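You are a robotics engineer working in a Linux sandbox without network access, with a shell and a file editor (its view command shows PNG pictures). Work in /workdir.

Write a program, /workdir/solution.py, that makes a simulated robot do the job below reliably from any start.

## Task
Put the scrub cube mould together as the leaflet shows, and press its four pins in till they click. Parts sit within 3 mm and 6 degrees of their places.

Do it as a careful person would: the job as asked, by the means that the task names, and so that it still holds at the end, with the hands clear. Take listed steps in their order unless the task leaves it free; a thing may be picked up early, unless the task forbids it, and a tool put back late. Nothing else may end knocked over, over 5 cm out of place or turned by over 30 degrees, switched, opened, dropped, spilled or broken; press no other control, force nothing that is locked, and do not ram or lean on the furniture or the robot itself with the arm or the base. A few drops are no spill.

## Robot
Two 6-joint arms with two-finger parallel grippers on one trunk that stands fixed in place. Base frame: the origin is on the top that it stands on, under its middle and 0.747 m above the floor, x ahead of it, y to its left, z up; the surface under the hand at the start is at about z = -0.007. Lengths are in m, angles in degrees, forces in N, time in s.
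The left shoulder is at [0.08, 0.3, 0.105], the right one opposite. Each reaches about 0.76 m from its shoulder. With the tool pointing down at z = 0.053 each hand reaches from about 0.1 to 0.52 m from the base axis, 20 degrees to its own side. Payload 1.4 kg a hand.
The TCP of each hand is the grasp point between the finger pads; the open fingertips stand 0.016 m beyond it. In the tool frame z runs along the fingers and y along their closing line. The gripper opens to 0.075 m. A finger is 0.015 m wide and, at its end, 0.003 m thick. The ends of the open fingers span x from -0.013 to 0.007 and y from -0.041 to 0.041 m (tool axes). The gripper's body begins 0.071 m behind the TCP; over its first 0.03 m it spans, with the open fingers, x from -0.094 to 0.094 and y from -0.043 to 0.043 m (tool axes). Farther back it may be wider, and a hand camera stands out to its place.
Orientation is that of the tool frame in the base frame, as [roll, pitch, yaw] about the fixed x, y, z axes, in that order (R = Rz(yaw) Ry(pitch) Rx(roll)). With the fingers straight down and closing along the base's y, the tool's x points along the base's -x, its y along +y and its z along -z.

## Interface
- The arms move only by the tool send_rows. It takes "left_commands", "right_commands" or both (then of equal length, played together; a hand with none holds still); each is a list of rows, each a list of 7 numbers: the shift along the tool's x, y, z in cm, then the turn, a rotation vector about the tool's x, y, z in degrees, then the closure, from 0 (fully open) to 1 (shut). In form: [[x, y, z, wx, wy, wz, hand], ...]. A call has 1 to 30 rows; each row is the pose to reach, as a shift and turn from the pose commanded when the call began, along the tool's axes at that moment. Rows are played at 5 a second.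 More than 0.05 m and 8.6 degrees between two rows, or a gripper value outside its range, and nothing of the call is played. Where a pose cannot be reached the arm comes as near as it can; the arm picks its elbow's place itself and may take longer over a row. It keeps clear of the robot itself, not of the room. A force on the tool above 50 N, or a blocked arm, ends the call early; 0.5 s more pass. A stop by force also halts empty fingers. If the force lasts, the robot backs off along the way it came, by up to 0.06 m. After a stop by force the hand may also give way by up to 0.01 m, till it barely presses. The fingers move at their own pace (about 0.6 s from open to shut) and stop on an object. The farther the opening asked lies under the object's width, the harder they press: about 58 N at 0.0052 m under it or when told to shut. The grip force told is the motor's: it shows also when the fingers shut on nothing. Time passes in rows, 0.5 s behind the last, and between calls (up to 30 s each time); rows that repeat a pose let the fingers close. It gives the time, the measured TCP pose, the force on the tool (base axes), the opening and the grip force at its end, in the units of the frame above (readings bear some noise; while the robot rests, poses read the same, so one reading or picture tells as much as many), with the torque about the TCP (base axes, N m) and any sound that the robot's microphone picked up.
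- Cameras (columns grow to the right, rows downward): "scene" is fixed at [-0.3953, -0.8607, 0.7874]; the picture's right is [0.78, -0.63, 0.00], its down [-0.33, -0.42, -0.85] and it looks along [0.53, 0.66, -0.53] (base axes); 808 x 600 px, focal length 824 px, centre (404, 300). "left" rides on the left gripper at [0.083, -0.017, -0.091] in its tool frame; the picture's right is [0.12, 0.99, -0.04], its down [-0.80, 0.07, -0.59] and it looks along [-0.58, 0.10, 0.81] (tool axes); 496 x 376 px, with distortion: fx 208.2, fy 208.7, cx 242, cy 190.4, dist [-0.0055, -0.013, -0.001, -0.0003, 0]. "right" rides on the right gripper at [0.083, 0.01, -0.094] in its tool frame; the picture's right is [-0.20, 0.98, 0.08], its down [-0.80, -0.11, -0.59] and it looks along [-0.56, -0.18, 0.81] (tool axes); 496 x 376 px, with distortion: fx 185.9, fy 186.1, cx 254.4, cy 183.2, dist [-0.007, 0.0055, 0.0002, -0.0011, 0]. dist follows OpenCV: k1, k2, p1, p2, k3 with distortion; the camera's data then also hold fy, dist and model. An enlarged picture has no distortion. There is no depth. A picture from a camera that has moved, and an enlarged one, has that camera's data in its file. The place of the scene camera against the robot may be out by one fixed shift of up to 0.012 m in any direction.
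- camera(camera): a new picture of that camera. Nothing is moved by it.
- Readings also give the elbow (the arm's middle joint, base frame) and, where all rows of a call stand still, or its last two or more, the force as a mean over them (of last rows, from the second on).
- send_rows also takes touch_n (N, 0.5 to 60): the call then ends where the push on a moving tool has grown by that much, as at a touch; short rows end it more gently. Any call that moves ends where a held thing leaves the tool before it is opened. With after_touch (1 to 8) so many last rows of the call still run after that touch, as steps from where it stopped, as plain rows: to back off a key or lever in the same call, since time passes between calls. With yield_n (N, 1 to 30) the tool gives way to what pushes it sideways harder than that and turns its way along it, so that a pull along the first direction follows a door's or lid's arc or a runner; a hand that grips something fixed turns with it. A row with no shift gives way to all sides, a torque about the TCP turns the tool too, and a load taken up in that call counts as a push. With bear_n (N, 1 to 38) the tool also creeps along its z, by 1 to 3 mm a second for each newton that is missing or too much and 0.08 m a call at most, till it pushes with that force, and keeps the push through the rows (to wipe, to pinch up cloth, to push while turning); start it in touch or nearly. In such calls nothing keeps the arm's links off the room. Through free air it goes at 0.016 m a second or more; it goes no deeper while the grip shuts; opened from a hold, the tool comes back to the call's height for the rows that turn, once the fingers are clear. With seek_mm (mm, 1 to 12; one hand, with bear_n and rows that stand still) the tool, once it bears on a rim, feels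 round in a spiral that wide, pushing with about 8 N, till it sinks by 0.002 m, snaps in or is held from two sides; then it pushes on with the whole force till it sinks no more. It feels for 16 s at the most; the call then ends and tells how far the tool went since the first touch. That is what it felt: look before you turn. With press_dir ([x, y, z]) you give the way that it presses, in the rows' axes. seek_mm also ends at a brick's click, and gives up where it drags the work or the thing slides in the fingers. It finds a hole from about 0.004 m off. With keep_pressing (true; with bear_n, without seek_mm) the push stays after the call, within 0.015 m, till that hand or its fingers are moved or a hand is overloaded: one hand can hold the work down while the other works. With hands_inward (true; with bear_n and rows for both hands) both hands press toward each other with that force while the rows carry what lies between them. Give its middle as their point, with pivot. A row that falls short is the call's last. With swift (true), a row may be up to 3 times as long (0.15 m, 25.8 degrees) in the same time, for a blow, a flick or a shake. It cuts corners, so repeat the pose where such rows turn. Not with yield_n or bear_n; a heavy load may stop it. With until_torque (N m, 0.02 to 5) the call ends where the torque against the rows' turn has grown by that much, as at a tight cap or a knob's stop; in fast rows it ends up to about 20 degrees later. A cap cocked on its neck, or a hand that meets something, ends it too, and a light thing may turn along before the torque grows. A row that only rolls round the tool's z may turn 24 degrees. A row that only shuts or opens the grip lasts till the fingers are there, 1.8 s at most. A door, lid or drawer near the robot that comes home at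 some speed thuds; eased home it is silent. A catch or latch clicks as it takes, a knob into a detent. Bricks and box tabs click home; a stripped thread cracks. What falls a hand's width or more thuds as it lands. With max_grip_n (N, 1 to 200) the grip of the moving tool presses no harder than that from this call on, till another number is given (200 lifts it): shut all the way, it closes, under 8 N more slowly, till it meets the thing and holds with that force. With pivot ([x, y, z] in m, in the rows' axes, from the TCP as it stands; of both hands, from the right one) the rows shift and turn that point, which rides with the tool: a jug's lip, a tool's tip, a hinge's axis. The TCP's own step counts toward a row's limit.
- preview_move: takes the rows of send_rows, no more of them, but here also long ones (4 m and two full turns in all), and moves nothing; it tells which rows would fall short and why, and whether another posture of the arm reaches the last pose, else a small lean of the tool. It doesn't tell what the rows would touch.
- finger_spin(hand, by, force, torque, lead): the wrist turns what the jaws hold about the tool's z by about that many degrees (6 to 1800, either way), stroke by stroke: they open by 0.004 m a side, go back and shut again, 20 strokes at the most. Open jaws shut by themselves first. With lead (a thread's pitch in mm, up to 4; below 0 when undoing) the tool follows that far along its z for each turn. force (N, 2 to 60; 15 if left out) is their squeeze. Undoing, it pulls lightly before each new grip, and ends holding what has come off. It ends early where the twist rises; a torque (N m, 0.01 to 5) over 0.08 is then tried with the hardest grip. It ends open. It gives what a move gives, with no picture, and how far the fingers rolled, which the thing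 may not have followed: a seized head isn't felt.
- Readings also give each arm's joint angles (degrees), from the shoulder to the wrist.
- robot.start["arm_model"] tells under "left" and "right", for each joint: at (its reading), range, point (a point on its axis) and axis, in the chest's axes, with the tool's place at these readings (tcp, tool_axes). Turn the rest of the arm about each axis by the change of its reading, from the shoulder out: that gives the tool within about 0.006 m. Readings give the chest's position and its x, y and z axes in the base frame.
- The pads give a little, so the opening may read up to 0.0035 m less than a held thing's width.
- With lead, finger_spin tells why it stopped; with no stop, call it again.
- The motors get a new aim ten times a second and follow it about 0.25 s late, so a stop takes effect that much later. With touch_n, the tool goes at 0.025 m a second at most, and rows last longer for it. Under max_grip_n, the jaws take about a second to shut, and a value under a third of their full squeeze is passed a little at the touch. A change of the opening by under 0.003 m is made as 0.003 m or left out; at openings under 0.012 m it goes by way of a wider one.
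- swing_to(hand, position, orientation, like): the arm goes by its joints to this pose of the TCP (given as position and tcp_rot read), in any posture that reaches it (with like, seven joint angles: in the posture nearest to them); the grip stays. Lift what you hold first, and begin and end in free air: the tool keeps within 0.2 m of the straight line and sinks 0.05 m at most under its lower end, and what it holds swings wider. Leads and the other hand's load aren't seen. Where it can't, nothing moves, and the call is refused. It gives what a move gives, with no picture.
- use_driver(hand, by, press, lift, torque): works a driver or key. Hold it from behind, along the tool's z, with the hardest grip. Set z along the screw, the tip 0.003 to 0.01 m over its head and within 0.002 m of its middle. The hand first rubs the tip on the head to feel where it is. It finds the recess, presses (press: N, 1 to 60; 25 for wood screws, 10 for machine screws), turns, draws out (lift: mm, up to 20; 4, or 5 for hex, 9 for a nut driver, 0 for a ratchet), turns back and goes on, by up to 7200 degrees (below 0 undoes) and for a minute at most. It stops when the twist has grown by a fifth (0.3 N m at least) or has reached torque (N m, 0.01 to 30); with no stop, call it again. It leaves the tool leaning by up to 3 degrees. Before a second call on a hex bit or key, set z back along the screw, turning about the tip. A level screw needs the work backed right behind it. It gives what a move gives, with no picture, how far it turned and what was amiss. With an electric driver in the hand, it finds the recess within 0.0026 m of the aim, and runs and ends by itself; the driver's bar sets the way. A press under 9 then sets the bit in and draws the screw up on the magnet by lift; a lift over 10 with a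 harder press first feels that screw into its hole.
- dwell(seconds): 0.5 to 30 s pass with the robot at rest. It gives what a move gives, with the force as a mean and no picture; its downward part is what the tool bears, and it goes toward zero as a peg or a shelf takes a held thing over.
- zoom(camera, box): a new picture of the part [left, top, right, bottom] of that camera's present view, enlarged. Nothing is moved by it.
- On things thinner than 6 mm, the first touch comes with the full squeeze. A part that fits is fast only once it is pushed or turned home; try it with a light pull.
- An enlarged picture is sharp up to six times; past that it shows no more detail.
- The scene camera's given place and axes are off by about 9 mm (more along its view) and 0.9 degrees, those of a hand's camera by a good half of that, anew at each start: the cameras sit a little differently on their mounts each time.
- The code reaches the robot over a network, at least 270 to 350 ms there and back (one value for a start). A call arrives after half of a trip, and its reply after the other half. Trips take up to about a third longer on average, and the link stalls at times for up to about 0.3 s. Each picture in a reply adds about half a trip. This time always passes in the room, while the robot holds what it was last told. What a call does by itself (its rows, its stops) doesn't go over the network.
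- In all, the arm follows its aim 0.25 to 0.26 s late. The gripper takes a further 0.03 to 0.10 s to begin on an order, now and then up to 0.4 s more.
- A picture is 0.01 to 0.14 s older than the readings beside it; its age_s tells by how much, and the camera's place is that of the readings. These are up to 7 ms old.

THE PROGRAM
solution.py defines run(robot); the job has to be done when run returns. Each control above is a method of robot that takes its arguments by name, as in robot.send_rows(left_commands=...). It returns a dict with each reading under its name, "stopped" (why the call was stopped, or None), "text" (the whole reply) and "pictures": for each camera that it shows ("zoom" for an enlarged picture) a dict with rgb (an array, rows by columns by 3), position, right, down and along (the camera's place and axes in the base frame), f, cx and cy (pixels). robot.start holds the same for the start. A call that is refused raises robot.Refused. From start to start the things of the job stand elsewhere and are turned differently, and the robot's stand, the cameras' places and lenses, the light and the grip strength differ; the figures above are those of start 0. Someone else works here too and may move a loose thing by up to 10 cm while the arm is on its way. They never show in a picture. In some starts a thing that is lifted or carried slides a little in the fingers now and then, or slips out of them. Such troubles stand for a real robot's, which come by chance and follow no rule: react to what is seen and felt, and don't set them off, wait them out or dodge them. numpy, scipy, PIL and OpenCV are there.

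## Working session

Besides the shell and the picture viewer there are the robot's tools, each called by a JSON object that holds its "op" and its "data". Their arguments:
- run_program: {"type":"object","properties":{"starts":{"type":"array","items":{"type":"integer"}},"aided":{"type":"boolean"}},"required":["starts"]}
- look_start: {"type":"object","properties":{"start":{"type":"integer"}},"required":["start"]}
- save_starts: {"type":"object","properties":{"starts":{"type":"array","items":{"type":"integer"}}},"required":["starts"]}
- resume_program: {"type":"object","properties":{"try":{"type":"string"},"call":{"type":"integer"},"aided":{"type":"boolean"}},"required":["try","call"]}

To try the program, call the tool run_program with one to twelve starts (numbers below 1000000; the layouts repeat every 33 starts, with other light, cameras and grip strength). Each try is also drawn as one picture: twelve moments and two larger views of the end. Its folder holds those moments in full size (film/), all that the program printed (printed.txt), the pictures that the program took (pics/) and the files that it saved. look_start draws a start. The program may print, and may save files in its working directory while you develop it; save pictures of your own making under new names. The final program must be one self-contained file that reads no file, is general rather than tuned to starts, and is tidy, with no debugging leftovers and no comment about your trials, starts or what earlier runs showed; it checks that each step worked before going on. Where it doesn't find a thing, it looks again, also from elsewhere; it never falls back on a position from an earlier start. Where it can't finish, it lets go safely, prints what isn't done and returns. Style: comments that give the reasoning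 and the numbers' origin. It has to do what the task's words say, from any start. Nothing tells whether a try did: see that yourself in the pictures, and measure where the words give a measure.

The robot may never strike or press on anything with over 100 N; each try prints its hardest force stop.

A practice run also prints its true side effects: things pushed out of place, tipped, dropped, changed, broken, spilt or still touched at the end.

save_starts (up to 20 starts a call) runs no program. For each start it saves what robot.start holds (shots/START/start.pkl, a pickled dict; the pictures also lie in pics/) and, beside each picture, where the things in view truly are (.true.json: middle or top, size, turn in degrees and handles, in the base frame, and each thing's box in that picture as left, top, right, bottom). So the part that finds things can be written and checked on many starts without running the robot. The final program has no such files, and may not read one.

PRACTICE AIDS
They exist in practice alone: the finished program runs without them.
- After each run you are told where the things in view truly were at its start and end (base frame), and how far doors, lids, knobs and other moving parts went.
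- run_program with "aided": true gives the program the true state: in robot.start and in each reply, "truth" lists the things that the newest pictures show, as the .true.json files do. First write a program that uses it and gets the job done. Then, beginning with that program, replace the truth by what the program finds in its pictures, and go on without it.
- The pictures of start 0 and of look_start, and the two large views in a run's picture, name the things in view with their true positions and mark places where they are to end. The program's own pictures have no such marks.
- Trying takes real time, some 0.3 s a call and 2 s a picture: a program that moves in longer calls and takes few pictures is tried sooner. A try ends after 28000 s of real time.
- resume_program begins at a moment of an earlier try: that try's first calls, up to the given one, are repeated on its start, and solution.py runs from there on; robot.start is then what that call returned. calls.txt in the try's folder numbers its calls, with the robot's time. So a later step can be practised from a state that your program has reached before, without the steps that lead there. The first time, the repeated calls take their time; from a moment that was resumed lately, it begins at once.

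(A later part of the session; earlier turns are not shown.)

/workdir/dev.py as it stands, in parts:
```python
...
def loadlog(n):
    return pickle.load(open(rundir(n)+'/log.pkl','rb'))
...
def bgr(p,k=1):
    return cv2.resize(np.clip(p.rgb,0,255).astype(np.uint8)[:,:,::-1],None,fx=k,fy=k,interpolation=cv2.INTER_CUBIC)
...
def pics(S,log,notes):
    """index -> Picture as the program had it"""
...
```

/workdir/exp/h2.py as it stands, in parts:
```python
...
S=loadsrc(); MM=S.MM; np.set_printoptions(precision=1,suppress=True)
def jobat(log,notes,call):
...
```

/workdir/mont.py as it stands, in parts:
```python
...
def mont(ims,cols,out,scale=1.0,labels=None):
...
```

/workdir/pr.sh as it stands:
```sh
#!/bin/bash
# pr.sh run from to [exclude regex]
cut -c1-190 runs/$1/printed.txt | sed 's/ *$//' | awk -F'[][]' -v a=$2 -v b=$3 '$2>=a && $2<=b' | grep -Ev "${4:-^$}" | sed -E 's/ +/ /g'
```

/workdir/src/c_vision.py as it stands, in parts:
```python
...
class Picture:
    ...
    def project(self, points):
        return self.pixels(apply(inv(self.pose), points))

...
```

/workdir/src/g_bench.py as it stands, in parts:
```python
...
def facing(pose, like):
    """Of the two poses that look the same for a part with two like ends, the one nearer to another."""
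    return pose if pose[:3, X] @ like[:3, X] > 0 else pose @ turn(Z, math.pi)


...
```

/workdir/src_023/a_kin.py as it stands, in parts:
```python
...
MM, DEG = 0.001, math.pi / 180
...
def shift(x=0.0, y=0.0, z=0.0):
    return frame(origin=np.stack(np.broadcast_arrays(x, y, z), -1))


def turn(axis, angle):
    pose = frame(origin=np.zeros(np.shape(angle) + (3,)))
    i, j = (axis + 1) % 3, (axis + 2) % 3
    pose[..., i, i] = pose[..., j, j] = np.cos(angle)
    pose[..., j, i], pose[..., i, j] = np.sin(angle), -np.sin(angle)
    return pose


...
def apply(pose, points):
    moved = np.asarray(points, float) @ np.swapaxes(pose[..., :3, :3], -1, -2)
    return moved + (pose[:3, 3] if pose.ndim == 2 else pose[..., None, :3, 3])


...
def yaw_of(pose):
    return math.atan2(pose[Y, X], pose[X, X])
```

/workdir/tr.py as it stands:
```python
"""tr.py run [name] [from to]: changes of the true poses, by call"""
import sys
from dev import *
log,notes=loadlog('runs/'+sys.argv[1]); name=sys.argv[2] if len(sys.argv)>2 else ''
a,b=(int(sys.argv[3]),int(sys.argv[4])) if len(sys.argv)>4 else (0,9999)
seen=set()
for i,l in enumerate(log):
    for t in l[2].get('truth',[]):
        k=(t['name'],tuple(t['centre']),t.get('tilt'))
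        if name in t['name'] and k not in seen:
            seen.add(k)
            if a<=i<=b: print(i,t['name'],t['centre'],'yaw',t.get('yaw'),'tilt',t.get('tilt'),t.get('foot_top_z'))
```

```bash
cd /workdir && grep -E "isn't where|no base|can't be found" runs/01[4-9]*/printed.txt runs/02[0-4]*/printed.txt | cut -c1-120 | sed 's/ *$//' | head -40; grep -n "TABLE =" -B3 -A6 src/f_find.py
```

```text
runs/014_start6/printed.txt:[122] SETBACK the long divider isn't where it was
runs/015_start9/printed.txt:[285] SETBACK the cross divider isn't where it was
runs/015_start9/printed.txt:[300] SETBACK the cross divider isn't where it was
runs/015_start9/printed.txt:not done: the cross divider isn't where it was
runs/018_start13/printed.txt:[497] SETBACK the pin isn't where it was
runs/018_start13/printed.txt:[699] SETBACK the mould isn't where it was
runs/018_start13/printed.txt:[715] SETBACK the mould isn't where it was
runs/018_start13/printed.txt:[731] SETBACK the mould isn't where it was
runs/018_start13/printed.txt:not done: the mould isn't where it was
runs/018_start2/printed.txt:[472] SETBACK the pin isn't where it was
runs/018_start4/printed.txt:[453] SETBACK the mould isn't where it was
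runs/018_start4/printed.txt:[467] SETBACK the mould isn't where it was
runs/018_start4/printed.txt:[481] SETBACK the mould isn't where it was
runs/018_start4/printed.txt:not done: the mould isn't where it was
runs/018_start6/printed.txt:[331] SETBACK the pin isn't where it was
runs/020_start20/printed.txt:[541] SETBACK the pin isn't where it was
runs/023_start11/printed.txt:[114] SETBACK the long divider isn't where it was
runs/023_start12/printed.txt:[114] SETBACK the long divider isn't where it was
runs/024_start27/printed.txt:[548] SETBACK the pin isn't where it was
runs/024_start29/printed.txt:[42] no base
runs/024_start31/printed.txt:[9] no base
```

```bash
cd /workdir && python3 - <<'E'
import json,glob,numpy as np
np.set_printoptions(precision=0,suppress=True,linewidth=200)
for s in range(0,33):
    T={}
    for f in glob.glob(f'shots/{s}/pics/*.true.json')+glob.glob(f'shots/{s}/*.true.json'):
        d=json.load(open(f)); d=d if isinstance(d,list) else d.get('things',d)
        for t in d: T[t['name'],tuple(t['centre'])]=t
    T=list(T.values())
    tr=[t for t in T if t['name']=='mould end tray']; b=[t for t in T if t['name']=='mould base']
    if not tr: print(s,'none'); continue
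    tr=tr[0]; y=np.radians(tr['yaw']); R=np.array([[np.cos(y),np.sin(y)],[-np.sin(y),np.cos(y)]])
    ps=sorted([(*(R@(np.array(t['centre'][:2])-tr['centre'][:2])*1000)[::-1],(t['yaw']-tr['yaw']+90)%180-90,t['name'][0]) for t in T if t['name'] in('end wall','cross divider')])
    print(s,np.array(tr['size'])*1000,np.array(b[0]['size'][0])*1000 if b else '',tr['yaw'],' '.join('%s(%.0f,%.0f,%.0f)'%(p[3],*p[:3]) for p in ps))
E
```

```text
0 [217. 222.  18.]  -95.0 c(-84,0,0) c(-60,-5,-7) c(-4,0,0) e(38,-0,0) e(83,-0,0)
1 [215. 219.  18.]  -101.0 c(-85,0,0) c(-45,1,0) c(-4,1,0) e(37,0,0) e(82,0,0)
2 [235. 240.  19.]  -91.0 c(-92,1,0) c(-48,-0,0) c(13,4,-2) e(41,0,0) e(90,0,0)
3 [243. 248.  20.]  -83.0 c(-95,1,0) c(-49,1,0) c(-4,1,0) e(42,0,0) e(93,-1,0)
4 [233. 239.  19.]  -91.0 c(-91,1,0) c(-47,1,0) c(-4,0,0) e(41,0,0) e(90,-1,0)
5 [243. 248.  20.]  -91.0 c(-111,-6,-3) c(-64,19,-4) c(-5,0,0) e(42,0,0) e(92,0,0)
6 [215. 220.  18.]  -85.0 c(-84,1,0) c(-44,0,0) c(-4,-0,0) e(37,-1,0) e(82,-1,0)
7 [220. 224.  18.]  -99.0 c(-86,-1,0) c(-34,-4,-2) c(-4,1,0) e(38,-0,0) e(84,1,0)
8 [235. 240.  19.] 221.0 -90.0 c(-92,1,0) c(-48,1,0) c(-4,-0,0) e(41,0,0) e(90,0,0)
9 [241. 246.  20.] 226.0 -89.0 c(-112,-2,3) c(-49,-1,18) c(-4,-0,0) e(42,-0,0) e(92,1,0)
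10 [228. 233.  19.] 214.0 -99.0 c(-89,-0,0) c(-47,0,0) c(-4,1,0) e(40,1,0) e(87,1,0)
11 [230. 235.  19.]  -100.0 c(-90,-0,0) c(-31,-1,6) c(-4,-0,0) e(39,-1,0) e(88,-0,0)
12 [231. 236.  19.]  -96.0 c(-90,-1,0) c(-46,-0,18) c(-4,-1,0) e(40,-0,0) e(89,1,0)
13 [216. 220.  18.]  -92.0 c(-85,-0,0) c(-27,-9,-1) c(-4,0,0) e(37,1,0) e(82,1,0)
14 [241. 246.  20.]  -97.0 c(-94,0,0) c(-37,-11,3) c(-4,0,0) e(42,-0,0) e(93,-0,0)
15 [233. 238.  19.]  -97.0 c(-91,-1,-14) c(-47,-0,0) c(-4,-1,0) e(40,0,0) e(89,0,0)
16 [216. 221.  18.]  -87.0 c(-84,-0,0) c(-59,-9,-4) c(-4,-0,0) e(38,-0,0) e(83,-1,0)
17 [241. 246.  20.]  -92.0 c(-95,0,0) c(-50,1,0) c(-5,0,0) e(41,1,0) e(92,1,0)
18 [231. 236.  19.]  -91.0 c(-90,1,0) c(-47,-0,-17) c(-4,0,0) e(41,0,0) e(89,-1,0)
19 [227. 232.  19.]  -92.0 c(-89,1,0) c(-46,1,0) c(-4,0,0) e(40,-0,0) e(87,-0,0)
20 [235. 240.  19.]  -103.0 c(-91,1,0) c(-47,-0,0) c(-3,-0,0) e(41,-0,0) e(90,-1,0)
21 [223. 228.  18.]  -90.0 c(-87,1,0) c(-45,1,0) c(-4,-0,0) e(39,0,0) e(86,0,0)
22 [214. 219.  18.]  -88.0 c(-68,-11,-2) c(-44,0,0) c(-4,-0,0) e(37,-1,0) e(82,-1,0)
23 [230. 235.  19.] 216.0 -102.0 c(-90,-1,0) c(-47,-1,0) c(-4,-0,0) e(40,-0,0) e(88,1,0)
24 none
25 [225. 230.  19.]  -96.0 c(-88,-1,0) c(-46,-0,-14) c(10,-19,-4) e(39,-0,0) e(85,0,0)
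26 [241. 246.  20.]  -96.0 c(-95,-0,0) c(-33,-19,1) c(-4,0,0) e(42,1,0) e(92,0,0)
27 [241. 246.  20.]  -94.0 c(-77,4,1) c(-49,0,0) c(-4,0,0) e(42,0,0) e(92,-0,0)
28 [218. 223.  18.]  -97.0 c(-71,-2,4) c(-44,-1,0) c(-17,-6,0) e(38,-1,0) e(83,-1,0)
29 [219. 224.  18.] 206.0 -96.0 c(-73,-3,-6) c(-45,-0,0) c(4,-19,1) e(38,0,0) e(83,-1,0)
30 [229. 234.  19.]  -83.0 c(-90,0,0) c(-31,-2,-4) c(-4,1,0) e(39,1,0) e(88,1,0)
31 [221. 226.  18.]  -98.0 c(-86,-0,0) c(-44,0,0) c(-4,1,0) e(38,1,0) e(85,1,0)
32 [219. 224.  18.]  -95.0 c(-86,1,0) c(-45,-0,0) c(-20,-6,-5) e(38,-0,0) e(83,-0,0)
```

```bash
cd /workdir && cat src/c_vision.py
```

```text
# ---------------------------------------------------------------- pictures

def colour_strength(rgb, colour):
    """Grows with the light on a face of this colour, and is nil on other colours."""
    r, g, b = rgb[..., 0], rgb[..., 1], rgb[..., 2]
    if colour == "any":
        strength = 20 * np.sqrt(rgb + 10)
    elif colour == "white":
        strength = (r + g + b) / 3 - 0.7 * (rgb.max(-1) - rgb.min(-1))
    elif colour == "black":
        strength = 255 - rgb.max(-1)
    elif colour == "grey":
        strength = 150 * np.minimum((b + 10) / (r + 10), 1.1)  # tells grey from wood in light and shade alike
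    elif colour == "purple":
        strength = np.minimum(b - g, 4 * (r - g))
    elif colour == "green":
        strength = g - np.maximum(r, b)
    elif colour == "blue":
        strength = np.minimum(b - r, 4 * np.minimum(g - r, b - g))
    elif colour == "yellow":
        strength = np.minimum(g, 3 * r - 2 * g) - b
    else:
        strength = r - g - np.abs(g - b)
    return np.maximum(strength, 0)


class Picture:
    def __init__(self, data, gains=(1, 1, 1)):
        self.rgb = data["rgb"].astype(np.float32) * np.float32(gains)
        self.size = np.array(self.rgb.shape[1::-1])
        self.f, self.centre = data["f"], np.array([data["cx"], data["cy"]]) - 0.5
        axes = np.c_[data["right"], data["down"], data["along"]]
        self.pose = frame(Rotation.from_matrix(axes).as_matrix(), data["position"])
        self.hidden = np.zeros(self.rgb.shape[:2], np.uint8)
        self.maps = {}
        self.index = dbg_index()

    def strength(self, colour, blur=0.6):
        if (colour, blur) not in self.maps:
            self.maps[colour, blur] = colour_strength(cv2.GaussianBlur(self.rgb, (0, 0), blur), colour)
        return self.maps[colour, blur]

    def pixels(self, in_camera):
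        return in_camera[..., :2] / np.maximum(in_camera[..., 2:], 0.005) * self.f + self.centre

    def project(self, points):
        return self.pixels(apply(inv(self.pose), points))

    def ray(self, uv):
        return unit(self.pose[:3, :3] @ np.r_[(np.asarray(uv) - self.centre) / self.f, 1.0])

    def hide(self, in_camera, margin):
        """Mark what a convex piece of the gripper covers; the fingertips are about 0.13 m from the camera."""
        hull = cv2.convexHull(np.int32(self.pixels(in_camera).round()))
        cv2.fillConvexPoly(self.hidden, hull, 1)
        cv2.polylines(self.hidden, [hull], True, 1, round(2 * margin / 0.13 * self.f) + 1)

    def shows(self, uv, margin=3):
        inside = np.all((uv > margin) & (uv < self.size - 1 - margin), -1)
        at = np.clip(uv, 0, self.size - 1).round().astype(int)
        return inside & (self.hidden[at[..., 1], at[..., 0]] == 0)


def sample(image, uv):
    flat = np.float32(uv).reshape(-1, uv.shape[-2], 2)
    values = cv2.remap(image, flat, None, cv2.INTER_LINEAR, borderMode=cv2.BORDER_REPLICATE)
    return values.reshape(uv.shape[:-1] + image.shape[2:])


def blocked(eyes, points, boxes):
    """Which sight lines to the points, from one eye or from one each, pass through one of the boxes."""
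    rays, eyes = points - eyes, np.reshape(eyes, (-1, 1, 3))
    rays = np.where(np.abs(rays) < 1e-9, 1e-9, rays)[:, None]
    a, b = (boxes[:, 0] + 0.2 * MM - eyes) / rays, (boxes[:, 1] - 0.2 * MM - eyes) / rays
    enter, leave = np.minimum(a, b).max(2), np.maximum(a, b).min(2)
    return np.any((enter < leave) & (enter < 1) & (leave > 0), 1)


class Outline:
    """The edge points of a shape that a picture should show, with the way in which its colour falls off at each."""

    def __init__(self, picture, shape, pose, others=()):
        self.picture, self.colour = picture, shape.colour
        eye = apply(inv(pose), picture.pose[:3, 3])
        sight = eye - shape.points
        front1, front2 = (shape.n1 * sight).sum(1) > 0, (shape.n2 * sight).sum(1) > 0
        # Light comes from above: of two visible faces the one that looks more upward is the brighter.
        brighter = (shape.n1 - shape.n2) @ pose[Z, :3]
        convex = (shape.into1 * shape.n2).sum(1) < 0
        crease = (shape.n1 * shape.n2).sum(1) < 0.75 if shape.name == "pin" else np.abs(brighter) > 0.5
        use = np.where(front1 & front2, crease & (shape.colour != "grey"), (front1 | front2) & convex)
        points = apply(pose, shape.points)
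        index = np.flatnonzero(use & picture.shows(picture.project(points)))
        index = index[~blocked(eye, shape.points[index], shape.boxes)]
        for other, other_pose in others:
            # Other parts are taken a little thick, as an edge right beside one can't be told from that part's own.
            boxes = other.boxes + np.array([[-MM], [MM]]) * (other.name != "base")
            index = index[~blocked(apply(inv(other_pose), picture.pose[:3, 3]), apply(inv(other_pose), points[index]), boxes)]
        self.points, points = shape.points[index], points[index]
        self.uv = picture.project(points)
        into = np.where(np.where(front1 & front2, brighter > 0, front1)[:, None], shape.into1, shape.into2)
        along, into = (picture.project(points + MM * way[index] @ pose[:3, :3].T) - self.uv for way in (shape.along, into))
        normals = unit(along[:, ::-1] * (1, -1))
        self.normals = normals * np.where((normals * into).sum(1) > 0, -1, 1)[:, None]

    def match(self, reach):
        """Look up to reach pixels across each edge for the place where the colour falls off most."""
        self.found = np.zeros(len(self.uv), bool)
        self.target = np.zeros(len(self.uv))
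        if len(self.uv) < 5:
            return self
        step = 0.5 if reach <= 6 else 1.0
        offsets = np.arange(-reach - 2 * step, reach + 2.1 * step, step)
        # A pin is glossy and its shaft grey, so once its red has been found, any change of colour marks its edges.
        glossy = self.colour == "red" and reach <= 6
        image = self.picture.strength("any", 0.9) if glossy else self.picture.strength(self.colour, 0.6 if reach <= 6 else 1.2)
        profile = sample(image, self.uv[:, None] + offsets[:, None] * self.normals[:, None])
        fall = (profile[:, :-2] - profile[:, 2:]) / (2 * step)
        fall = norm(fall) - 1 if glossy else fall
        middle, offsets = fall[:, 1:-1], offsets[2:-2]
        peaks = np.where((middle >= fall[:, :-2]) & (middle >= fall[:, 2:]), middle, 0)
        best = (peaks * np.exp(-0.7 * (offsets / reach) ** 2)).argmax(1)
        rows = np.arange(len(best))
        a, b, c = fall[rows, best], peaks[rows, best], fall[rows, best + 2]
        shift = offsets[best] + step * np.clip(0.5 * (c - a) / np.maximum(2 * b - a - c, 1e-6), -0.5, 0.5)
        self.found = b > max(2.5, 0.12 * np.percentile(b, 85))
        self.target = (self.uv * self.normals).sum(1) + shift
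        return self

    def misses(self, pose):
        """Pixels by which the matched edges are missed with the shape at this pose."""
        return ((self.picture.project(apply(pose, self.points)) * self.normals).sum(1) - self.target)[self.found]


# Pixels. Neighbouring points of an edge err alike, so each counts for less than its own scatter of 0.3 would say.
EDGE_NOISE = 1.2


def fit(pictures, members, guess, doubts, reach, others=()):
    """Lay the edges of a rigid group of shapes on those in the pictures.

    members and others are lists of (shape, pose), the members' poses in the group's frame; others only hide things.
    doubts tells how far the guess may be out along and about its own axes (mm, degrees), reach how far from the
    guess edges are looked for (mm). Gives the group's pose and the share of its edges that were found there.
    """
    # A seventh unknown is the part of a pixel by which blur and shading make every outline too wide or too narrow.
    prior = np.diag(np.r_[doubts * np.repeat([MM, DEG], 3), 0.5] ** -2.0)
    pixels = reach * MM * max(picture.f / norm(picture.pose[:3, 3] - guess[:3, 3]) for picture in pictures)
    reaches = [*np.geomspace(max(pixels, 3), 2.5, 2 + round(2 * math.log(max(pixels, 3) / 2.5))), 2.5]
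    x = np.zeros(7)
    for pixels in reaches:
        placed = [(shape, guess @ motion(x) @ offset) for shape, offset in members]
        outlines = [(Outline(picture, *placed[i], [*placed[:i], *placed[i + 1:], *others]).match(pixels), members[i][1])
                    for picture in pictures for i in range(len(members))]

        def misses(x):
            pose = guess @ motion(x)
            return np.concatenate([outline.misses(pose @ offset) for outline, offset in outlines]) + x[6]

        for _ in range(3):
            missed = misses(x)
            slopes = np.stack([(misses(x + step) - missed) / 1e-6 for step in 1e-6 * np.eye(7)])
            weighted = slopes / (1 + (2.5 * missed / pixels) ** 2) ** 2 / EDGE_NOISE ** 2
            x -= np.linalg.solve(weighted @ slopes.T + prior, weighted @ missed + prior @ x)
    keep("fit", x=x, guess=guess, doubts=doubts, reach=reach, members=[(s.name, p) for s, p in members], others=[(s.name, p) for s, p in others], uv=[(o.picture.index, np.float32(o.uv), o.found) for o, _ in outlines])
    return guess @ motion(x), np.sum(1 / (1 + (misses(x) / 1.4) ** 4)) / max(20, sum(len(outline.uv) for outline, _ in outlines))


def best_of(fits):
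    return max(fits, key=lambda result: result[1])


def best_fit(pictures, shape, guesses, doubts, reach, others=()):
    return best_of(fit(pictures, [Part(shape, np.eye(4))], guess, doubts, reach, others) for guess in guesses)


def fit_near(pictures, members, guess, doubts, reach, others=()):
    """A fit that, while poor, is begun again from places all round, for as long as that makes it better."""
    best = fit(pictures, members, guess, doubts, reach, others)
    while best[1] < 0.8:
        guesses = guess @ frame(origin=reach * MM * np.r_[np.eye(3), -np.eye(3)])
        guess, share = best_of(fit(pictures, members, near, doubts, reach, others) for near in guesses)
        if share < best[1] + 0.02:
            break
        best = guess, share
    return best


SIGHT = 0.43  # farther off than this, a divider is under two pixels thick
TABLE = ((-0.1, -0.6), (0.46, 0.8))  # the part of the table that the arms reach, short of the leaflet


def on_table(points):
    return np.all((points[..., :2] > TABLE[0]) & (points[..., :2] < TABLE[1]), -1)


def sweep(picture, image, height, pitch, yaws, respond, least, count):
    """Search a level plane of the table for a pattern, at these yaws.

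    respond gets the image laid on the plane, pitch apart and NaN where unseen, and scores each place. Gives the best
    places that score more than least and lie well apart, as (score, pose).
    """
    seen = np.where(picture.hidden > 0, np.nan, image).astype(np.float32)
    table = grid(np.arange(TABLE[0][X], TABLE[1][X], 0.02), np.arange(TABLE[0][Y], TABLE[1][Y], 0.02), [height]).T
    table = table[picture.shows(picture.project(table))]
    peaks = []
    for yaw in yaws if len(table) else ():
        corners = apply(turn(Z, -yaw), table)
        plane = turn(Z, yaw) @ frame(origin=corners.min(0) - (0.02, 0.02, 0))
        to_camera = (inv(picture.pose) @ plane)[:3, [X, Y, 3]] * (pitch, pitch, 1)
        to_pixels = np.array([[picture.f, 0, picture.centre[0]], [0, picture.f, picture.centre[1]], [0, 0, 1]]) @ to_camera
        size = ((np.ptp(corners[:, :2], axis=0) + 0.04) / pitch).astype(int)
        scores = respond(cv2.warpPerspective(seen, to_pixels, size, flags=cv2.INTER_LINEAR | cv2.WARP_INVERSE_MAP,
                                             borderValue=math.nan))
        rows, columns = np.nonzero((scores == cv2.dilate(scores, np.ones((9, 25)))) & (scores > least))
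        places = apply(plane, np.c_[columns, rows, 0 * rows] * pitch)
        peaks += zip(scores[rows, columns][on_table(places)], places[on_table(places)], itertools.repeat(yaw))
    best = []
    for score, place, yaw in sorted(peaks, key=lambda peak: -peak[0]):
        if len(best) < count and all(np.any(np.abs(apply(inv(pose), place)[:2]) > (0.11, 0.008)) for _, pose in best):
            best.append((score, shift(*place) @ turn(Z, yaw)))
    return best
```

```bash
cd /workdir && cat src/f_find.py; cat sub.py
```

```text
# ---------------------------------------------------------------- finding things

def base_guesses(picture, shape, height):
    """Poses at which the picture shows something like the base: a white square with four dark grooves."""
    pitch = 4 * MM
    white = picture.strength("white", 1.0)
    white = np.clip(white / np.percentile(white, 97), 0.5, 1)

    def respond(flat):
        flat, scores = np.nan_to_num(flat, nan=0.75), []
        for size in (0.9, 1.0, 1.1):
            x, y = np.abs(np.meshgrid(*[np.arange(-35, 36) * pitch / shape.unit / size] * 2))
            beyond = np.maximum(x - BASE_HALF[0], y - BASE_HALF[1])
            grooves = (x < GROOVE_HALF_LENGTH) & np.any([np.abs(y - middle) < 5 for middle, _ in GROOVES], 0)
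            top, border = (beyond < 0) & ~grooves, (beyond > 0) & (beyond < 14)
            pattern = 2 * top / top.sum() - border / border.sum() - grooves / grooves.sum()
            scores.append(cv2.filter2D(flat, -1, pattern.astype(np.float32), borderType=cv2.BORDER_REPLICATE))
        return np.max(scores, 0)

    return [pose for _, pose in sweep(picture, white, height, pitch, np.arange(-180, 0, 4) * DEG, respond, 0.1, 3)]


def find_base(picture, shape, height):
    """The pose of the bare base, wherever the picture shows it, or None."""
    for guess in base_guesses(picture, shape, height):
        pose, share = fit([picture], [(shape, np.eye(4))], guess, (10, 10, 30, 4, 4, 4), 14)
        pose, share = fit([picture], [(shape, np.eye(4))], pose, (10, 10, 30, 4, 4, 4), 7)
        if share > 0.82:
            return pose
    return None


def find_fingertips(arm, pictures):
    """Where the point between the open fingertips lies in the hand's camera."""
    # The fingers stay dark while what lies behind them changes from picture to picture.
    picture = copy.copy(pictures[0])
    picture.rgb, picture.maps = np.max([other.rgb for other in pictures], 0), {}
    picture.pose, picture.hidden = arm.told_mount, 0 * picture.hidden
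    guesses = shift(*grid(*[(-0.01, 0, 0.01)] * 3))
    pose, share = best_fit([picture], fingertips_shape(arm.width), guesses, (6, 6, 6, 0.01, 0.01, 0.01), 10)
    dbg("tips", pose[:3, 3] / MM, share)
    return apply(inv(arm.told_mount) @ pose, TIPS) if share > 0.75 else None


def calibrate(arm, sightings, tips, base):
    """Fit the arm's joint and camera errors, the base's pose and the kit's scale to sightings of the base.

    A sighting is a read posture and the pose that a base of scale 1 has in the camera; base is a first guess.
    Gives the base, the scale and the worst miss in standard deviations.
    """
    postures, seen = (np.array(values) for values in zip(*sightings))
    postures = postures + [arm.sag(posture) for posture in postures]
    # How far each may be out: the base's x, y, z and yaw, the scale, the joints' zeros, the camera's seat.
    spreads = np.r_[0.05, 0.05, 0.01, 10 * DEG, 0.05, [0.8 * DEG] * 3, [2.5 * DEG] * 3, [5 * MM] * 3, [0.35 * DEG] * 3]

    def misses(x):
        x = x * spreads
        cameras = arm.pose_at(postures + x[5:11]) @ arm.told_mount @ motion(x[11:])
        found = cameras @ frame(seen[:, :3, :3], seen[:, :3, 3] * (1 + x[4]))
        base_misses = twist(inv(nudged(base, np.r_[x[:3], 0, 0, x[3]])) @ found) / np.repeat([0.8 * MM, 0.2 * DEG], 3)
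        tip_misses = (apply(arm.told_mount @ motion(x[11:]), tips) - TIPS) / (0.3 * MM)
        return np.r_[base_misses.ravel(), tip_misses]

    x = least_squares(lambda x: np.r_[misses(x), x], np.zeros(len(spreads)), loss="soft_l1", f_scale=2.0).x
    worst, x = np.abs(misses(x)).max(), x * spreads
    arm.joint_errors, arm.mount_error = x[5:11], motion(x[11:])
    return nudged(base, np.r_[x[:3], 0, 0, x[3]]), 1 + x[4], worst


def find_bars(picture, shape, height, width):
    """Where the picture shows a bar of the plate's colour and length, at this height and of this width at most."""
    pitch = 1.25 * MM
    aside, length = round((width / 2 + 4 * MM) / pitch), round(2 * shape.half_length / pitch)

    def respond(flat):
        # What faces up catches the most light: it has more of the colour than both its sides, by much more than the
        # tenth that the table's grain makes. What is hidden counts a little for it.
        ridge = (flat - np.maximum(np.roll(flat, aside, 0), np.roll(flat, -aside, 0))) / (flat + 15)
        return cv2.blur(np.nan_to_num(np.clip((ridge - 0.1) / 0.25, -0.3, 1), nan=0.2), (length, max(3, aside // 2)))

    return sweep(picture, picture.strength(shape.colour), height, pitch, np.arange(0, 180, 2) * DEG, respond, 0.5, 5)


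def find_plates(picture, shape, floor, others, least=0.5):
    """The plates of this kind that stand on a floor at this height, as (how well they were seen, part)."""
    found = []
    for score, top in find_bars(picture, shape, floor + shape.height, shape.thickness):
        guess = top @ shift(z=-shape.height)
        if norm(top[:3, 3] - picture.pose[:3, 3]) < SIGHT and not any(same_place(guess, part.pose) for _, part in found):
            pose, share = fit_standing(picture, shape, guess, [part for part in others if not same_place(guess, part.pose)])
            dbg("  plate", shape.name, pose[:3, 3] / MM, round(yaw_of(pose) / DEG, 1), "score %.2f share %.2f" % (score, share))
            if share > least:
                found.append((score + share, Part(shape, pose)))
    return found


def beyond_ends(part, margin):
    """The two points that lie this far beyond the ends of a plate's top edge."""
    return apply(part.pose, grid(np.array([-1, 1]) * (part.shape.half_length + margin), [0], [part.shape.height]).T)


STANDING_DOUBTS = (8, 4, 1.5, 0.2, 0.2, 2)


def fit_standing(picture, shape, guess, others):
    """Fit an upright plate. Its long edges match wherever it is slid along itself, so several places are tried."""

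    def evidence(result):
        # The more of what is seen a place explains, the better; where both ends are hidden, the guess decides.
        pose, share = result
        return (share - 0.3) * len(Outline(picture, shape, pose, others).uv) - norm(gap(guess, pose)[:3]) / (5 * MM)

    guesses = guess @ shift(x=np.arange(-24, 25, 8) * MM)
    return max((best_fit([picture], shape, [near], STANDING_DOUBTS, 6, others) for near in guesses), key=evidence)


def same_place(pose, other):
    """Whether two plates at these poses would stand in each other."""
    return np.all(np.abs(apply(inv(pose), other[:3, 3])[:2]) < (0.11, 0.009))


FALLEN_DOUBTS = (10, 10, 10, 12, 8, 8)


def centred(shape):
    """A plate in the frame of its middle, about which a fit turns it best."""
    return Part(shape, shift(z=-shape.height / 2))


def is_new(picture, shape, middle, others):
    """Whether a plate with its middle at this pose is mostly in the picture, and is none of the others."""
    known = [apply(part.pose, (0, 0, shape.height / 2)) for part in others if part.shape is shape]
    # In full view, about half of a shape's edge points show.
    shown = len(Outline(picture, shape, middle @ centred(shape).pose, others).uv) / len(shape.points)
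    return shown > 0.2 and all(norm(point - middle[:3, 3]) > 0.015 for point in known)


def fallen_guesses(picture, shape, height, others):
    """Likely poses, the best first, for the middle of a plate that lies in any way at about this height."""
    along, roll = grid(np.arange(-40, 41, 16) * MM, np.arange(0, 360, 45) * DEG)
    fits = []
    for _, bar in find_bars(picture, shape, height, 1.1 * shape.height):
        for step in np.outer((-0.025, 0, 0.025), unit(bar[:3, 3] - picture.pose[:3, 3])):
            guesses = frame(origin=step) @ bar @ shift(x=along) @ turn(X, roll)
            fits += [fit([picture], [centred(shape)], guess, FALLEN_DOUBTS, 10, others) for guess in guesses]
    return [pose for pose, share in sorted(fits, key=lambda result: -result[1]) if share > 0.5 and is_new(picture, shape, pose, others)]


def find_fallen(pictures, shape, height, others):
    """The pose of such a plate, or None. One picture can't tell a tilt toward the camera from one away; two can."""
    members, best = [centred(shape)], (None, 0.6)
    for pose in itertools.chain(*(fallen_guesses(picture, shape, height, others)[:20] for picture in pictures)):
        pose, _ = fit(pictures, members, pose, FALLEN_DOUBTS, 8, others)
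        alone = [fit([picture], members, pose, FALLEN_DOUBTS, 3, others)[0] for picture in pictures]
        point, miss, shifted = crossing(pictures, [picture.project(seen[:3, 3]) for picture, seen in zip(pictures, alone)])
        pose, share = fit(shifted, members, frame(pose[:3, :3], point), FALLEN_DOUBTS, 3, others)
        if miss < 4 * MM and all(is_new(picture, shape, pose, others) for picture in pictures):
            best = best_of([best, (pose @ members[0].pose, share)])
    dbg("  fallen", shape.name, "%.2f" % best[1], *(() if best[0] is None else (best[0][:3, 3] / MM, best[0][Z, :3])))
    return best[0]


def red_mask(picture):
    red = cv2.GaussianBlur(picture.rgb[..., 0], (0, 0), 1.0)
    return np.uint8((picture.strength("red", 1.0) > 15 + 0.4 * red) & (picture.hidden == 0))


def red_spots(picture):
    """The middles, in pixels, of the red patches that are large enough to be heads of pins."""
    _, _, stats, middles = cv2.connectedComponentsWithStats(red_mask(picture))
    return middles[1:][stats[1:, cv2.CC_STAT_AREA] > (0.007 / 0.35 * picture.f) ** 2]


def crossing(pictures, spots):
    """The point nearest to the sight lines through these pixels, by how much they miss it, and the pictures shifted
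    so that they don't: two camera places disagree by a millimetre or two, which is many pixels when enlarged."""
    across = [np.eye(3) - np.outer(picture.ray(spot), picture.ray(spot)) for picture, spot in zip(pictures, spots)]
    point = np.linalg.solve(sum(across) + 1e-9 * np.eye(3), sum(a @ picture.pose[:3, 3] for a, picture in zip(across, pictures)))
    steps = [a @ (point - picture.pose[:3, 3]) for a, picture in zip(across, pictures)]
    pictures = [copy.copy(picture) for picture in pictures]
    for picture, step in zip(pictures, steps):
        picture.pose = frame(origin=step) @ picture.pose
    return point, norm(steps).max(), pictures


PIN_DOUBTS = (3, 3, 3, 25, 25, 0.01)


def find_pins(pictures, shape, near, table, others):
    """The poses of the pin nearest to this point and of those that touch it, in two pictures from different sides."""
    crossings = [crossing(pictures, spots) for spots in itertools.product(*map(red_spots, pictures))]
    crossings = [(norm(point[:2] - near[:2]) + 3 * miss, point, shifted) for point, miss, shifted in crossings
                 if miss < 6 * MM and 0 < point[Z] - table < 0.08]
    if not crossings:
        return []
    _, point, pictures = min(crossings, key=lambda choice: choice[0])
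    # Heads that touch make one red patch, so lying pins are also tried all round its middle.
    bearing, out, yaw, tilt = np.c_[[0, 0, 0, 0], grid([0], [0], range(0, 360, 60), [45]), grid([0], [0], range(0, 180, 30), [90]),
                                    grid(range(0, 360, 45), [0.013], range(0, 180, 30), [90])]
    guesses = frame(origin=point) @ turn(Z, bearing * DEG) @ shift(x=out) @ turn(Z, yaw * DEG) @ turn(Y, tilt * DEG)
    fits = [best_fit(pictures, shape, [guess], PIN_DOUBTS, 5, others) for guess in guesses]
    masks, pins = [red_mask(picture) for picture in pictures], []
    for pose, share in sorted(fits, key=lambda result: -result[1]):
        core = apply(pose, grid((-4, 4), (-4, 4), range(-12, 13, 4)).T * shape.unit)
        red = np.mean([sample(mask, picture.project(core)) for mask, picture in zip(masks, pictures)])
        if share > 0.2 and red > (0.8 if pins else 0.5) and all(norm(pose[:3, 3] - pin[:3, 3]) > 0.9 * shape.thickness for pin in pins):
            pose, share = settle_pin(pictures, shape, pose, table, others)
            if share > 0.5:
                pins.append(pose)
    return pins


def settle_pin(pictures, shape, pose, table, others):
    """Refine a rough fit of a pin's head, and find out at which end the shaft is."""
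    alone = [best_fit([picture], shape, [pose], PIN_DOUBTS, 4, others)[0] for picture in pictures]
    point, miss, pictures = crossing(pictures, [picture.project(seen[:3, 3]) for picture, seen in zip(pictures, alone)])
    pose, _ = best_fit(pictures, shape, [frame(pose[:3, :3], point)], PIN_DOUBTS, 3, others)
    ends = [best_fit(pictures, shape, [end], PIN_DOUBTS, 2, others) for end in (pose, pose @ turn(Y, math.pi))]
    evidence = [share + 0.3 * sum(shaft_contrast(picture, shape, end) for picture in pictures) for end, share in ends]
    if abs(pose[Z, Z]) > 0.75:
        # A steep pin stands on its tip if its head is high enough for that.
        evidence = [end[Z, Z] * (pose[Z, 3] - table - 0.026) for end, _ in ends]
    pose, share = ends[np.argmax(evidence)]
    pose[Z, 3] = max(pose[Z, 3], table + 0.4 * shape.thickness)
    dbg("  pin", pose[:3, 3] / MM, pose[:3, Z], np.array([e[1] for e in ends]), np.array(evidence), "miss %.1f" % (miss / MM))
    return unspun(pose), share


def unspun(pose):
    """A pin's pose, turned about the pin's axis till its y is level."""
    x, y, z = pose[:3, Z]
    return frame(origin=pose[:3, 3]) @ turn(Z, math.atan2(y, x)) @ turn(Y, math.atan2(math.hypot(x, y), z))


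def shaft_contrast(picture, shape, pose):
    """How clearly a grey rod stands out from both its sides where this pin's shaft should be."""
    line = apply(pose, np.outer(np.linspace(-21, -32, 8), (0, 0, shape.unit)))
    aside = unit(np.cross(pose[:3, Z], line[0] - picture.pose[:3, 3])) * shape.unit
    steps = np.add.outer((0, SHAFT_RADIUS + 1.5, -SHAFT_RADIUS - 1.5), np.arange(-2, 3))
    uv = picture.project(line + steps[..., None, None] * aside)
    middle, *sides = sample(cv2.GaussianBlur(picture.rgb, (0, 0), 1.2), uv)
    grey = np.ptp(middle, axis=-1) < 0.35 * middle.max(-1)
    # Blue is the colour in which the shaft outshines both the wood and its own shadow on the tray.
    contrast = np.min([middle[..., 2] - side[..., 2] for side in sides], 0) / (middle[..., 2] + 10)
    return np.mean(np.maximum(contrast, 0) * grey * picture.shows(uv).all(0), -1).max()
def sub(p,a,b):
    import glob
    p=glob.glob('src/%s_*.py'%p)[0] if len(p)==1 else p
    s=open(p).read(); assert s.count(a)==1,(p,a,s.count(a)); open(p,'w').write(s.replace(a,b))
def between(p,a,b,new):
    """replace from a up to (not including) b; b=None: to the end"""
    import glob
    p=glob.glob('src/%s_*.py'%p)[0] if len(p)==1 else p
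    s=open(p).read(); assert s.count(a)==1,(p,a,s.count(a)); i=s.index(a); j=len(s) if b is None else s.index(b,i); open(p,'w').write(s[:i]+new+s[j:])
```

```bash
cd /workdir && python3 tr.py 023_start11 'long div' 0 140 | cut -c1-100 | head -8; python3 tr.py 023_start12 'long div' 0 140 | cut -c1-100 | head -8;  python3 tr.py 015_start9 'cross div' 0 320 | cut -c1-100 | grep -v "tilt [1-9]" | head -8
cat > exp/s12.py <<'E'
import sys,time; sys.path.insert(0,'exp')
from s5 import *
log,notes=loadlog('runs/025_start15'); P=pics(S,log,notes); job=jobat(log,notes,206); u=job.unit
ps=[S.facing(p.pose,S.turn(2,-90*DEG)) for p in job.loose+job.taken if p.shape.name in('end wall','cross divider')]; ps.sort(key=lambda p:p[0,3])
slots=(-90,-47,-4,40,88.5); m=[S.apply(p,(0,-s*u,0)) for p,s in zip(ps,slots)]
pose=S.shift(*np.median(m,0)[:2],job.table)@S.turn(2,np.median([S.yaw_of(p) for p in ps])); print(len(ps),pose[:3,3]/MM,u/MM)
ims=[]
for i in (232,279,254,281):
    p=P[i]; k=2; im=bgr(p,k)
    boxes=[[(x-7,y-8-3*(y>0),5),(x+7,y+8+3*(y>0),18)] for x in(-42,42) for y in slots]+[[(-116.5,-118.5,0),(116.5,118.5,10)]]
    for lo,hi in boxes:
        c=np.array([(lo[0],lo[1],hi[2]),(hi[0],lo[1],hi[2]),(hi[0],hi[1],hi[2]),(lo[0],hi[1],hi[2])])*u
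        cv2.polylines(im,[np.int32((p.project(S.apply(pose,c))+.5)*k)],True,(0,0,255),1,cv2.LINE_AA)
    ims.append(im[:450,150:900])
mont(ims,2,'v/show.png',1)
E
python3 exp/s12.py
```

```text
0 long divider [0.304, 0.332, 0.019] yaw -95.0 tilt 0 [-0.004, 0.042]
0 long divider [0.347, 0.328, 0.019] yaw -95.0 tilt 0 [-0.004, 0.042]
98 long divider [0.304, 0.332, 0.019] yaw -95.0 tilt 1 [-0.004, 0.043]
99 long divider [0.304, 0.332, 0.07] yaw -95.0 tilt 0 [0.047, 0.093]
100 long divider [0.31, 0.251, 0.035] yaw -142.0 tilt 102 [0.004, 0.066]
100 long divider [0.347, 0.328, 0.019] yaw -95.0 tilt 1 [-0.004, 0.042]
0 long divider [0.284, 0.234, 0.026] yaw -94.0 tilt 0 [0.003, 0.049]
0 long divider [0.327, 0.23, 0.026] yaw -94.0 tilt 0 [0.003, 0.049]
77 long divider [0.327, 0.231, 0.026] yaw -94.0 tilt 0 [0.003, 0.049]
97 long divider [0.284, 0.234, 0.026] yaw -95.0 tilt 1 [0.003, 0.049]
98 long divider [0.284, 0.234, 0.073] yaw -95.0 tilt 0 [0.049, 0.096]
99 long divider [0.31, 0.253, 0.023] yaw -95.0 tilt 47 [0.003, 0.043]
99 long divider [0.328, 0.231, 0.026] yaw -94.0 tilt 4 [0.003, 0.049]
0 cross divider [0.217, -0.158, 0.024] yaw 94.0 tilt 0 [0.005, 0.042]
0 cross divider [0.28, -0.158, 0.024] yaw -71.0 tilt 0 [0.005, 0.042]
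0 cross divider [0.325, -0.158, 0.024] yaw 91.0 tilt 0 [0.005, 0.042]
5 [ 278. -233.  -12.] 1.0162255722996614
```

View /workdir/v/show.png

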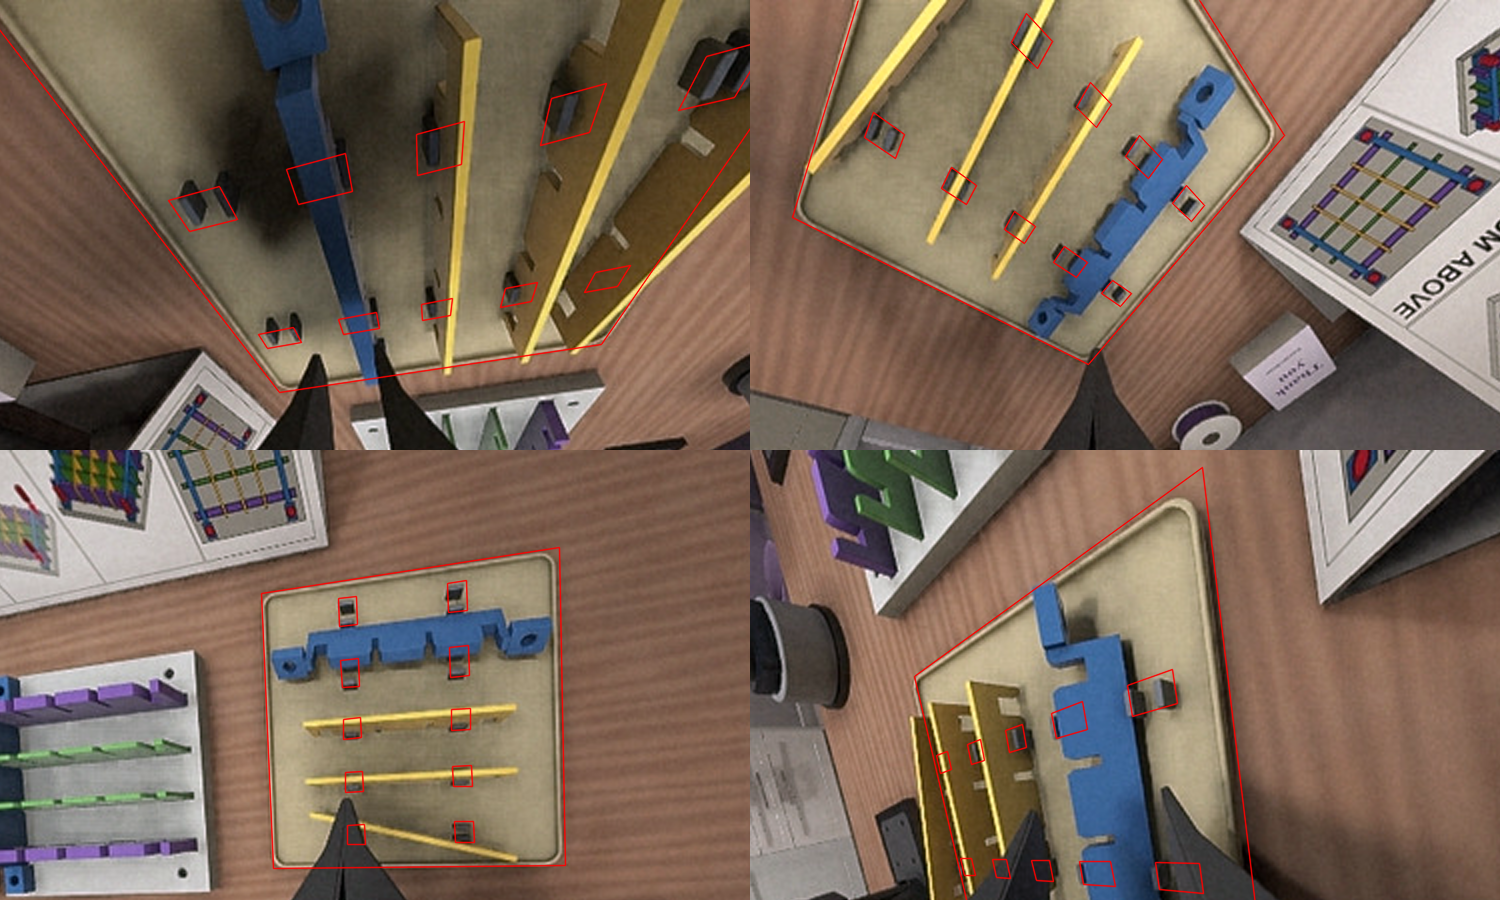

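```bash
cd /workdir && ./pr.sh 025_start16 150 680 'steer|shoved|plate |find mould|\] held|\] mould|refit' | cut -c1-140 | awk 'NR<=75'
```

```text
[162] fallen long divider 0.99 [319.84 188.99 7.91] [ 0.01 -1. 0.02]
[162] MOVE long divider left -4.1 [319.84 188.99 7.91] lean 90 w 44 [0. 0.] [-0. 19. -9.45] [-0.01 0.02 -1. ]
[167] straddle over 13 away 0.0 [-0.32 0.08 -0.48] [ 1. -0.4 0.5]
[168] gripped 42.3 [-0.16 -0.52 -0.46 0.19 -0.22 -0.1 ]
[172] OFFER [ 201.93 -149.1 107.53] -180 [ 75.32 1.16 132.91 -17.51 75.9 -96.28]
[177] fallen long divider 0.87 [ 199.31 -145.1 99.45] [-0.04 0.45 0.89]
[177] MOVE long divider right -3.9 [ 199.31 -145.1 99.45] lean 10 w 4 [0. 0.] [-0. 19. -9.45] [-0.12 0.45 -0.89]
[184] straddle over 30 away 0.0 [-0.38 0.33 -1.32] [ 1.3 -0.4 1.2]
[185] gripped 3.2 [-0.37 0.51 -1.84 0.21 0.24 -0.05]
[191] DELIVER -0.0
[203] at [ 0.5 -0.41 8.98 0.5 0.56 9.37] [2.9 3. 6.6]
[217] at [-0.61 -1. 7.59 -0.62 -0.74 7.9 ] [3.2 3.5 6. ]
[225] at [ 2.11 -1.42 6.08 2.07 -0.4 8.38] [2.1 4.6 5.6]
[235] at [ 1.69 0.12 5. 1.63 -1.04 8.4 ] [2.6 4.8 5.2]
[243] at [-0.4 -0.81 5.45 -0.43 -0.27 7.4 ] [2.8 5.2 8.3]
[253] at [-0.57 -0.68 3.92 -0.58 -0.71 4.7 ] [2.7 6.3 5.6]
[261] rises long divider [8.67 9.75] 0.39
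[261] SETBACK the long divider isn't to be seen in its place
[295] fallen long divider 0.87 [295.4 46.45 1.38] [-0.06 0.01 1. ]
[295] MOVE long divider left -0.1 [295.4 46.45 1.38] lean 0 w 4 [0. 0.] [-0. 19. -9.45] [-0.06 -0.01 -1. ]
[301] straddle over 29 away 0.0 [ 0.24 -0.14 0.73] [-0.5 0.4 0.2]
[302] gripped 3.2 [ 0.31 -0.1 0.44 -0.24 -0.1 -0.09]
[304] DELIVER -0.0
[316] at [0.52 0.03 1.01 0.52 0.33 0.28] [0.3 0.1 2.2]
[321] rises long divider [-0.05 -0.17] 0.91
[328] MOVE end wall right -3.4 [ 336.49 -248.85 -5.68] lean 30 w 9 [0. 0.] [-78.84 0. 0. ] [-0.5 -0. -0.87]
[334] straddle over 25 away 0.0 [-0.09 -0.37 -1.35] [0.2 0.6 1. ]
[335] gripped 8.7 [-0.11 0.08 -1.61 -0.18 0.2 0.03]
[337] DELIVER -2.5
[350] at [-0.86 0.49 2.23 -0.86 0.82 2.56] [2.9 7. 5.7]
[359] rises end wall [0.75 0.43] 0.82
[359] MOVE end wall right -2.4 [ 290.63 -251.63 -5.3 ] lean 20 w 9 [0. 0.] [78.84 0. -0. ] [-0.34 -0. -0.94]
[367] straddle over 24 away 0.0 [-0.13 -0.27 -1.85] [-0.3 -0.2 0.6]
[368] gripped 8.7 [-0.18 -0.24 -1.85 -0.13 0.28 0.08]
[370] DELIVER -2.4
[382] at [ 0.39 -0.52 0.19 0.39 -0.85 0.26] [-1.1 2.4 6.9]
[387] rises end wall [0.55 0.86] 0.85
[387] MOVE cross divider right -2.4 [ 249.41 -253.23 -5.54] lean 20 w 4 [0. 0.] [-0. -0. 0.] [-0.34 -0. -0.94]
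[393] straddle over 24 away 0.0 [-1.24 -0.17 -1.71] [ 0.3 -1. 1.8]
[394] gripped 2.9 [-1. -0.4 -1.9 -0.14 0.11 -0.29]
[396] DELIVER -2.4
[406] at [ 1.16 0.13 -0.01 1.18 -0.01 0.86] [0.1 2.4 4.3]
[414] rises cross divider [-0.15 -0.22] 0.91
[414] MOVE cross divider right -2.4 [ 193.3 -246.9 -4.35] lean 20 w 4 [0. 0.] [38. -0. 0.] [-0.34 -0. -0.94]
[422] straddle over 24 away 0.0 [-1.69 -0.84 -2.43] [ 0.3 -0.3 0.8]
[423] gripped 2.9 [-1.77 -0.76 -2.44 0.07 -0.24 -0.22]
[425] DELIVER -3.0
[426] INJECTED DROP cross divider 11 20
[428] SETBACK the cross divider has slipped out of the fingers
[459] fallen cross divider 0.97 [252.92 -92.35 -10.02] [-0.02 1. 0.03]
[459] MOVE cross divider right -4.7 [ 165.2 -262.37 -4.74] lean 0 w 4 [0. 0.] [-38. 0. 0.] [ 0. 0. -1.]
[466] straddle over 22 away 0.0 [-0.11 -0.41 -0.45] [0.4 0.6 0.6]
[467] gripped 11.6 [-0.25 -0.63 -0.45 0.04 0.23 -0.11]
[468] SETBACK the fingers haven't closed on the cross divider as they should
[504] fallen cross divider 0.91 [ 165.39 -257.34 -4.06] [0.01 0.01 1. ]
[511] fallen cross divider 0.60
[520] fallen cross divider 0.67 [ 164.38 -278.13 0.81] [-0.01 0.09 1. ]
[520] MOVE cross divider right -21.9 [ 164.38 -278.13 0.81] lean 0 w 4 [0. 0.] [38. 0. -0.] [-0.01 -0.09 -1. ]
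[527] straddle over 22 away 0.0 [-0.53 -0.62 -1.71] [-0.8 -1.5 1.5]
[528] gripped 2.5999999999999996 [ 0.52 -0.73 -1.53 -0.13 -0.28 -0.42]
[530] DELIVER -4.7
[540] at [-0.2 -0.6 5.29 -0.22 -0.26 4.76] [3.5 3.1 7.5]
[548] rises cross divider [-0.1 0.31] 0.78
[548] MOVE cross divider right -4.3 [ 165.39 -257.34 -4.06] lean 0 w 4 [0. 0.] [-38. -0. 0.] [-0.01 0.01 -1. ]
[553] SETBACK the cross divider isn't where it was
[570] MOVE cross divider left -35.2 [263.55 157.3 -4.01] lean 10 w 4 [0. 0.] [-38. 0. 0.] [-0.17 -0. -0.98]
[575] SETBACK the cross divider isn't where it was
[595] fallen cross divider 0.60
[595] MOVE cross divider left -6.2 [287.5 154.31 -4.2 ] lean 20 w 4 [0. 0.] [-38. -0. 0.] [-0.34 0. -0.94]
[597] SETBACK the cross divider isn't where it was
[632] fallen cross divider 0.94 [255.18 -91.56 -7.36] [-0.01 1. 0.02]
[632] MOVE cross divider right -10.0 [255.18 -91.56 -7.36] lean 90 w 34 [0. 0.] [-38. 0. 0.] [ 0.01 -0.02 -1. ]
[638] straddle over 12 away 0.0 [ 0.64 -0.31 1.7 ] [-1.3 -0.3 3.5]
[639] gripped 32.800000000000004 [-0.17 1.16 1.98 0.03 -0.12 -0.1 ]
[642] OFFER [200.77 49.83 111.61] 180 [ 62.33 -20.73 151.95 -13.25 64.32 -102.57]
```

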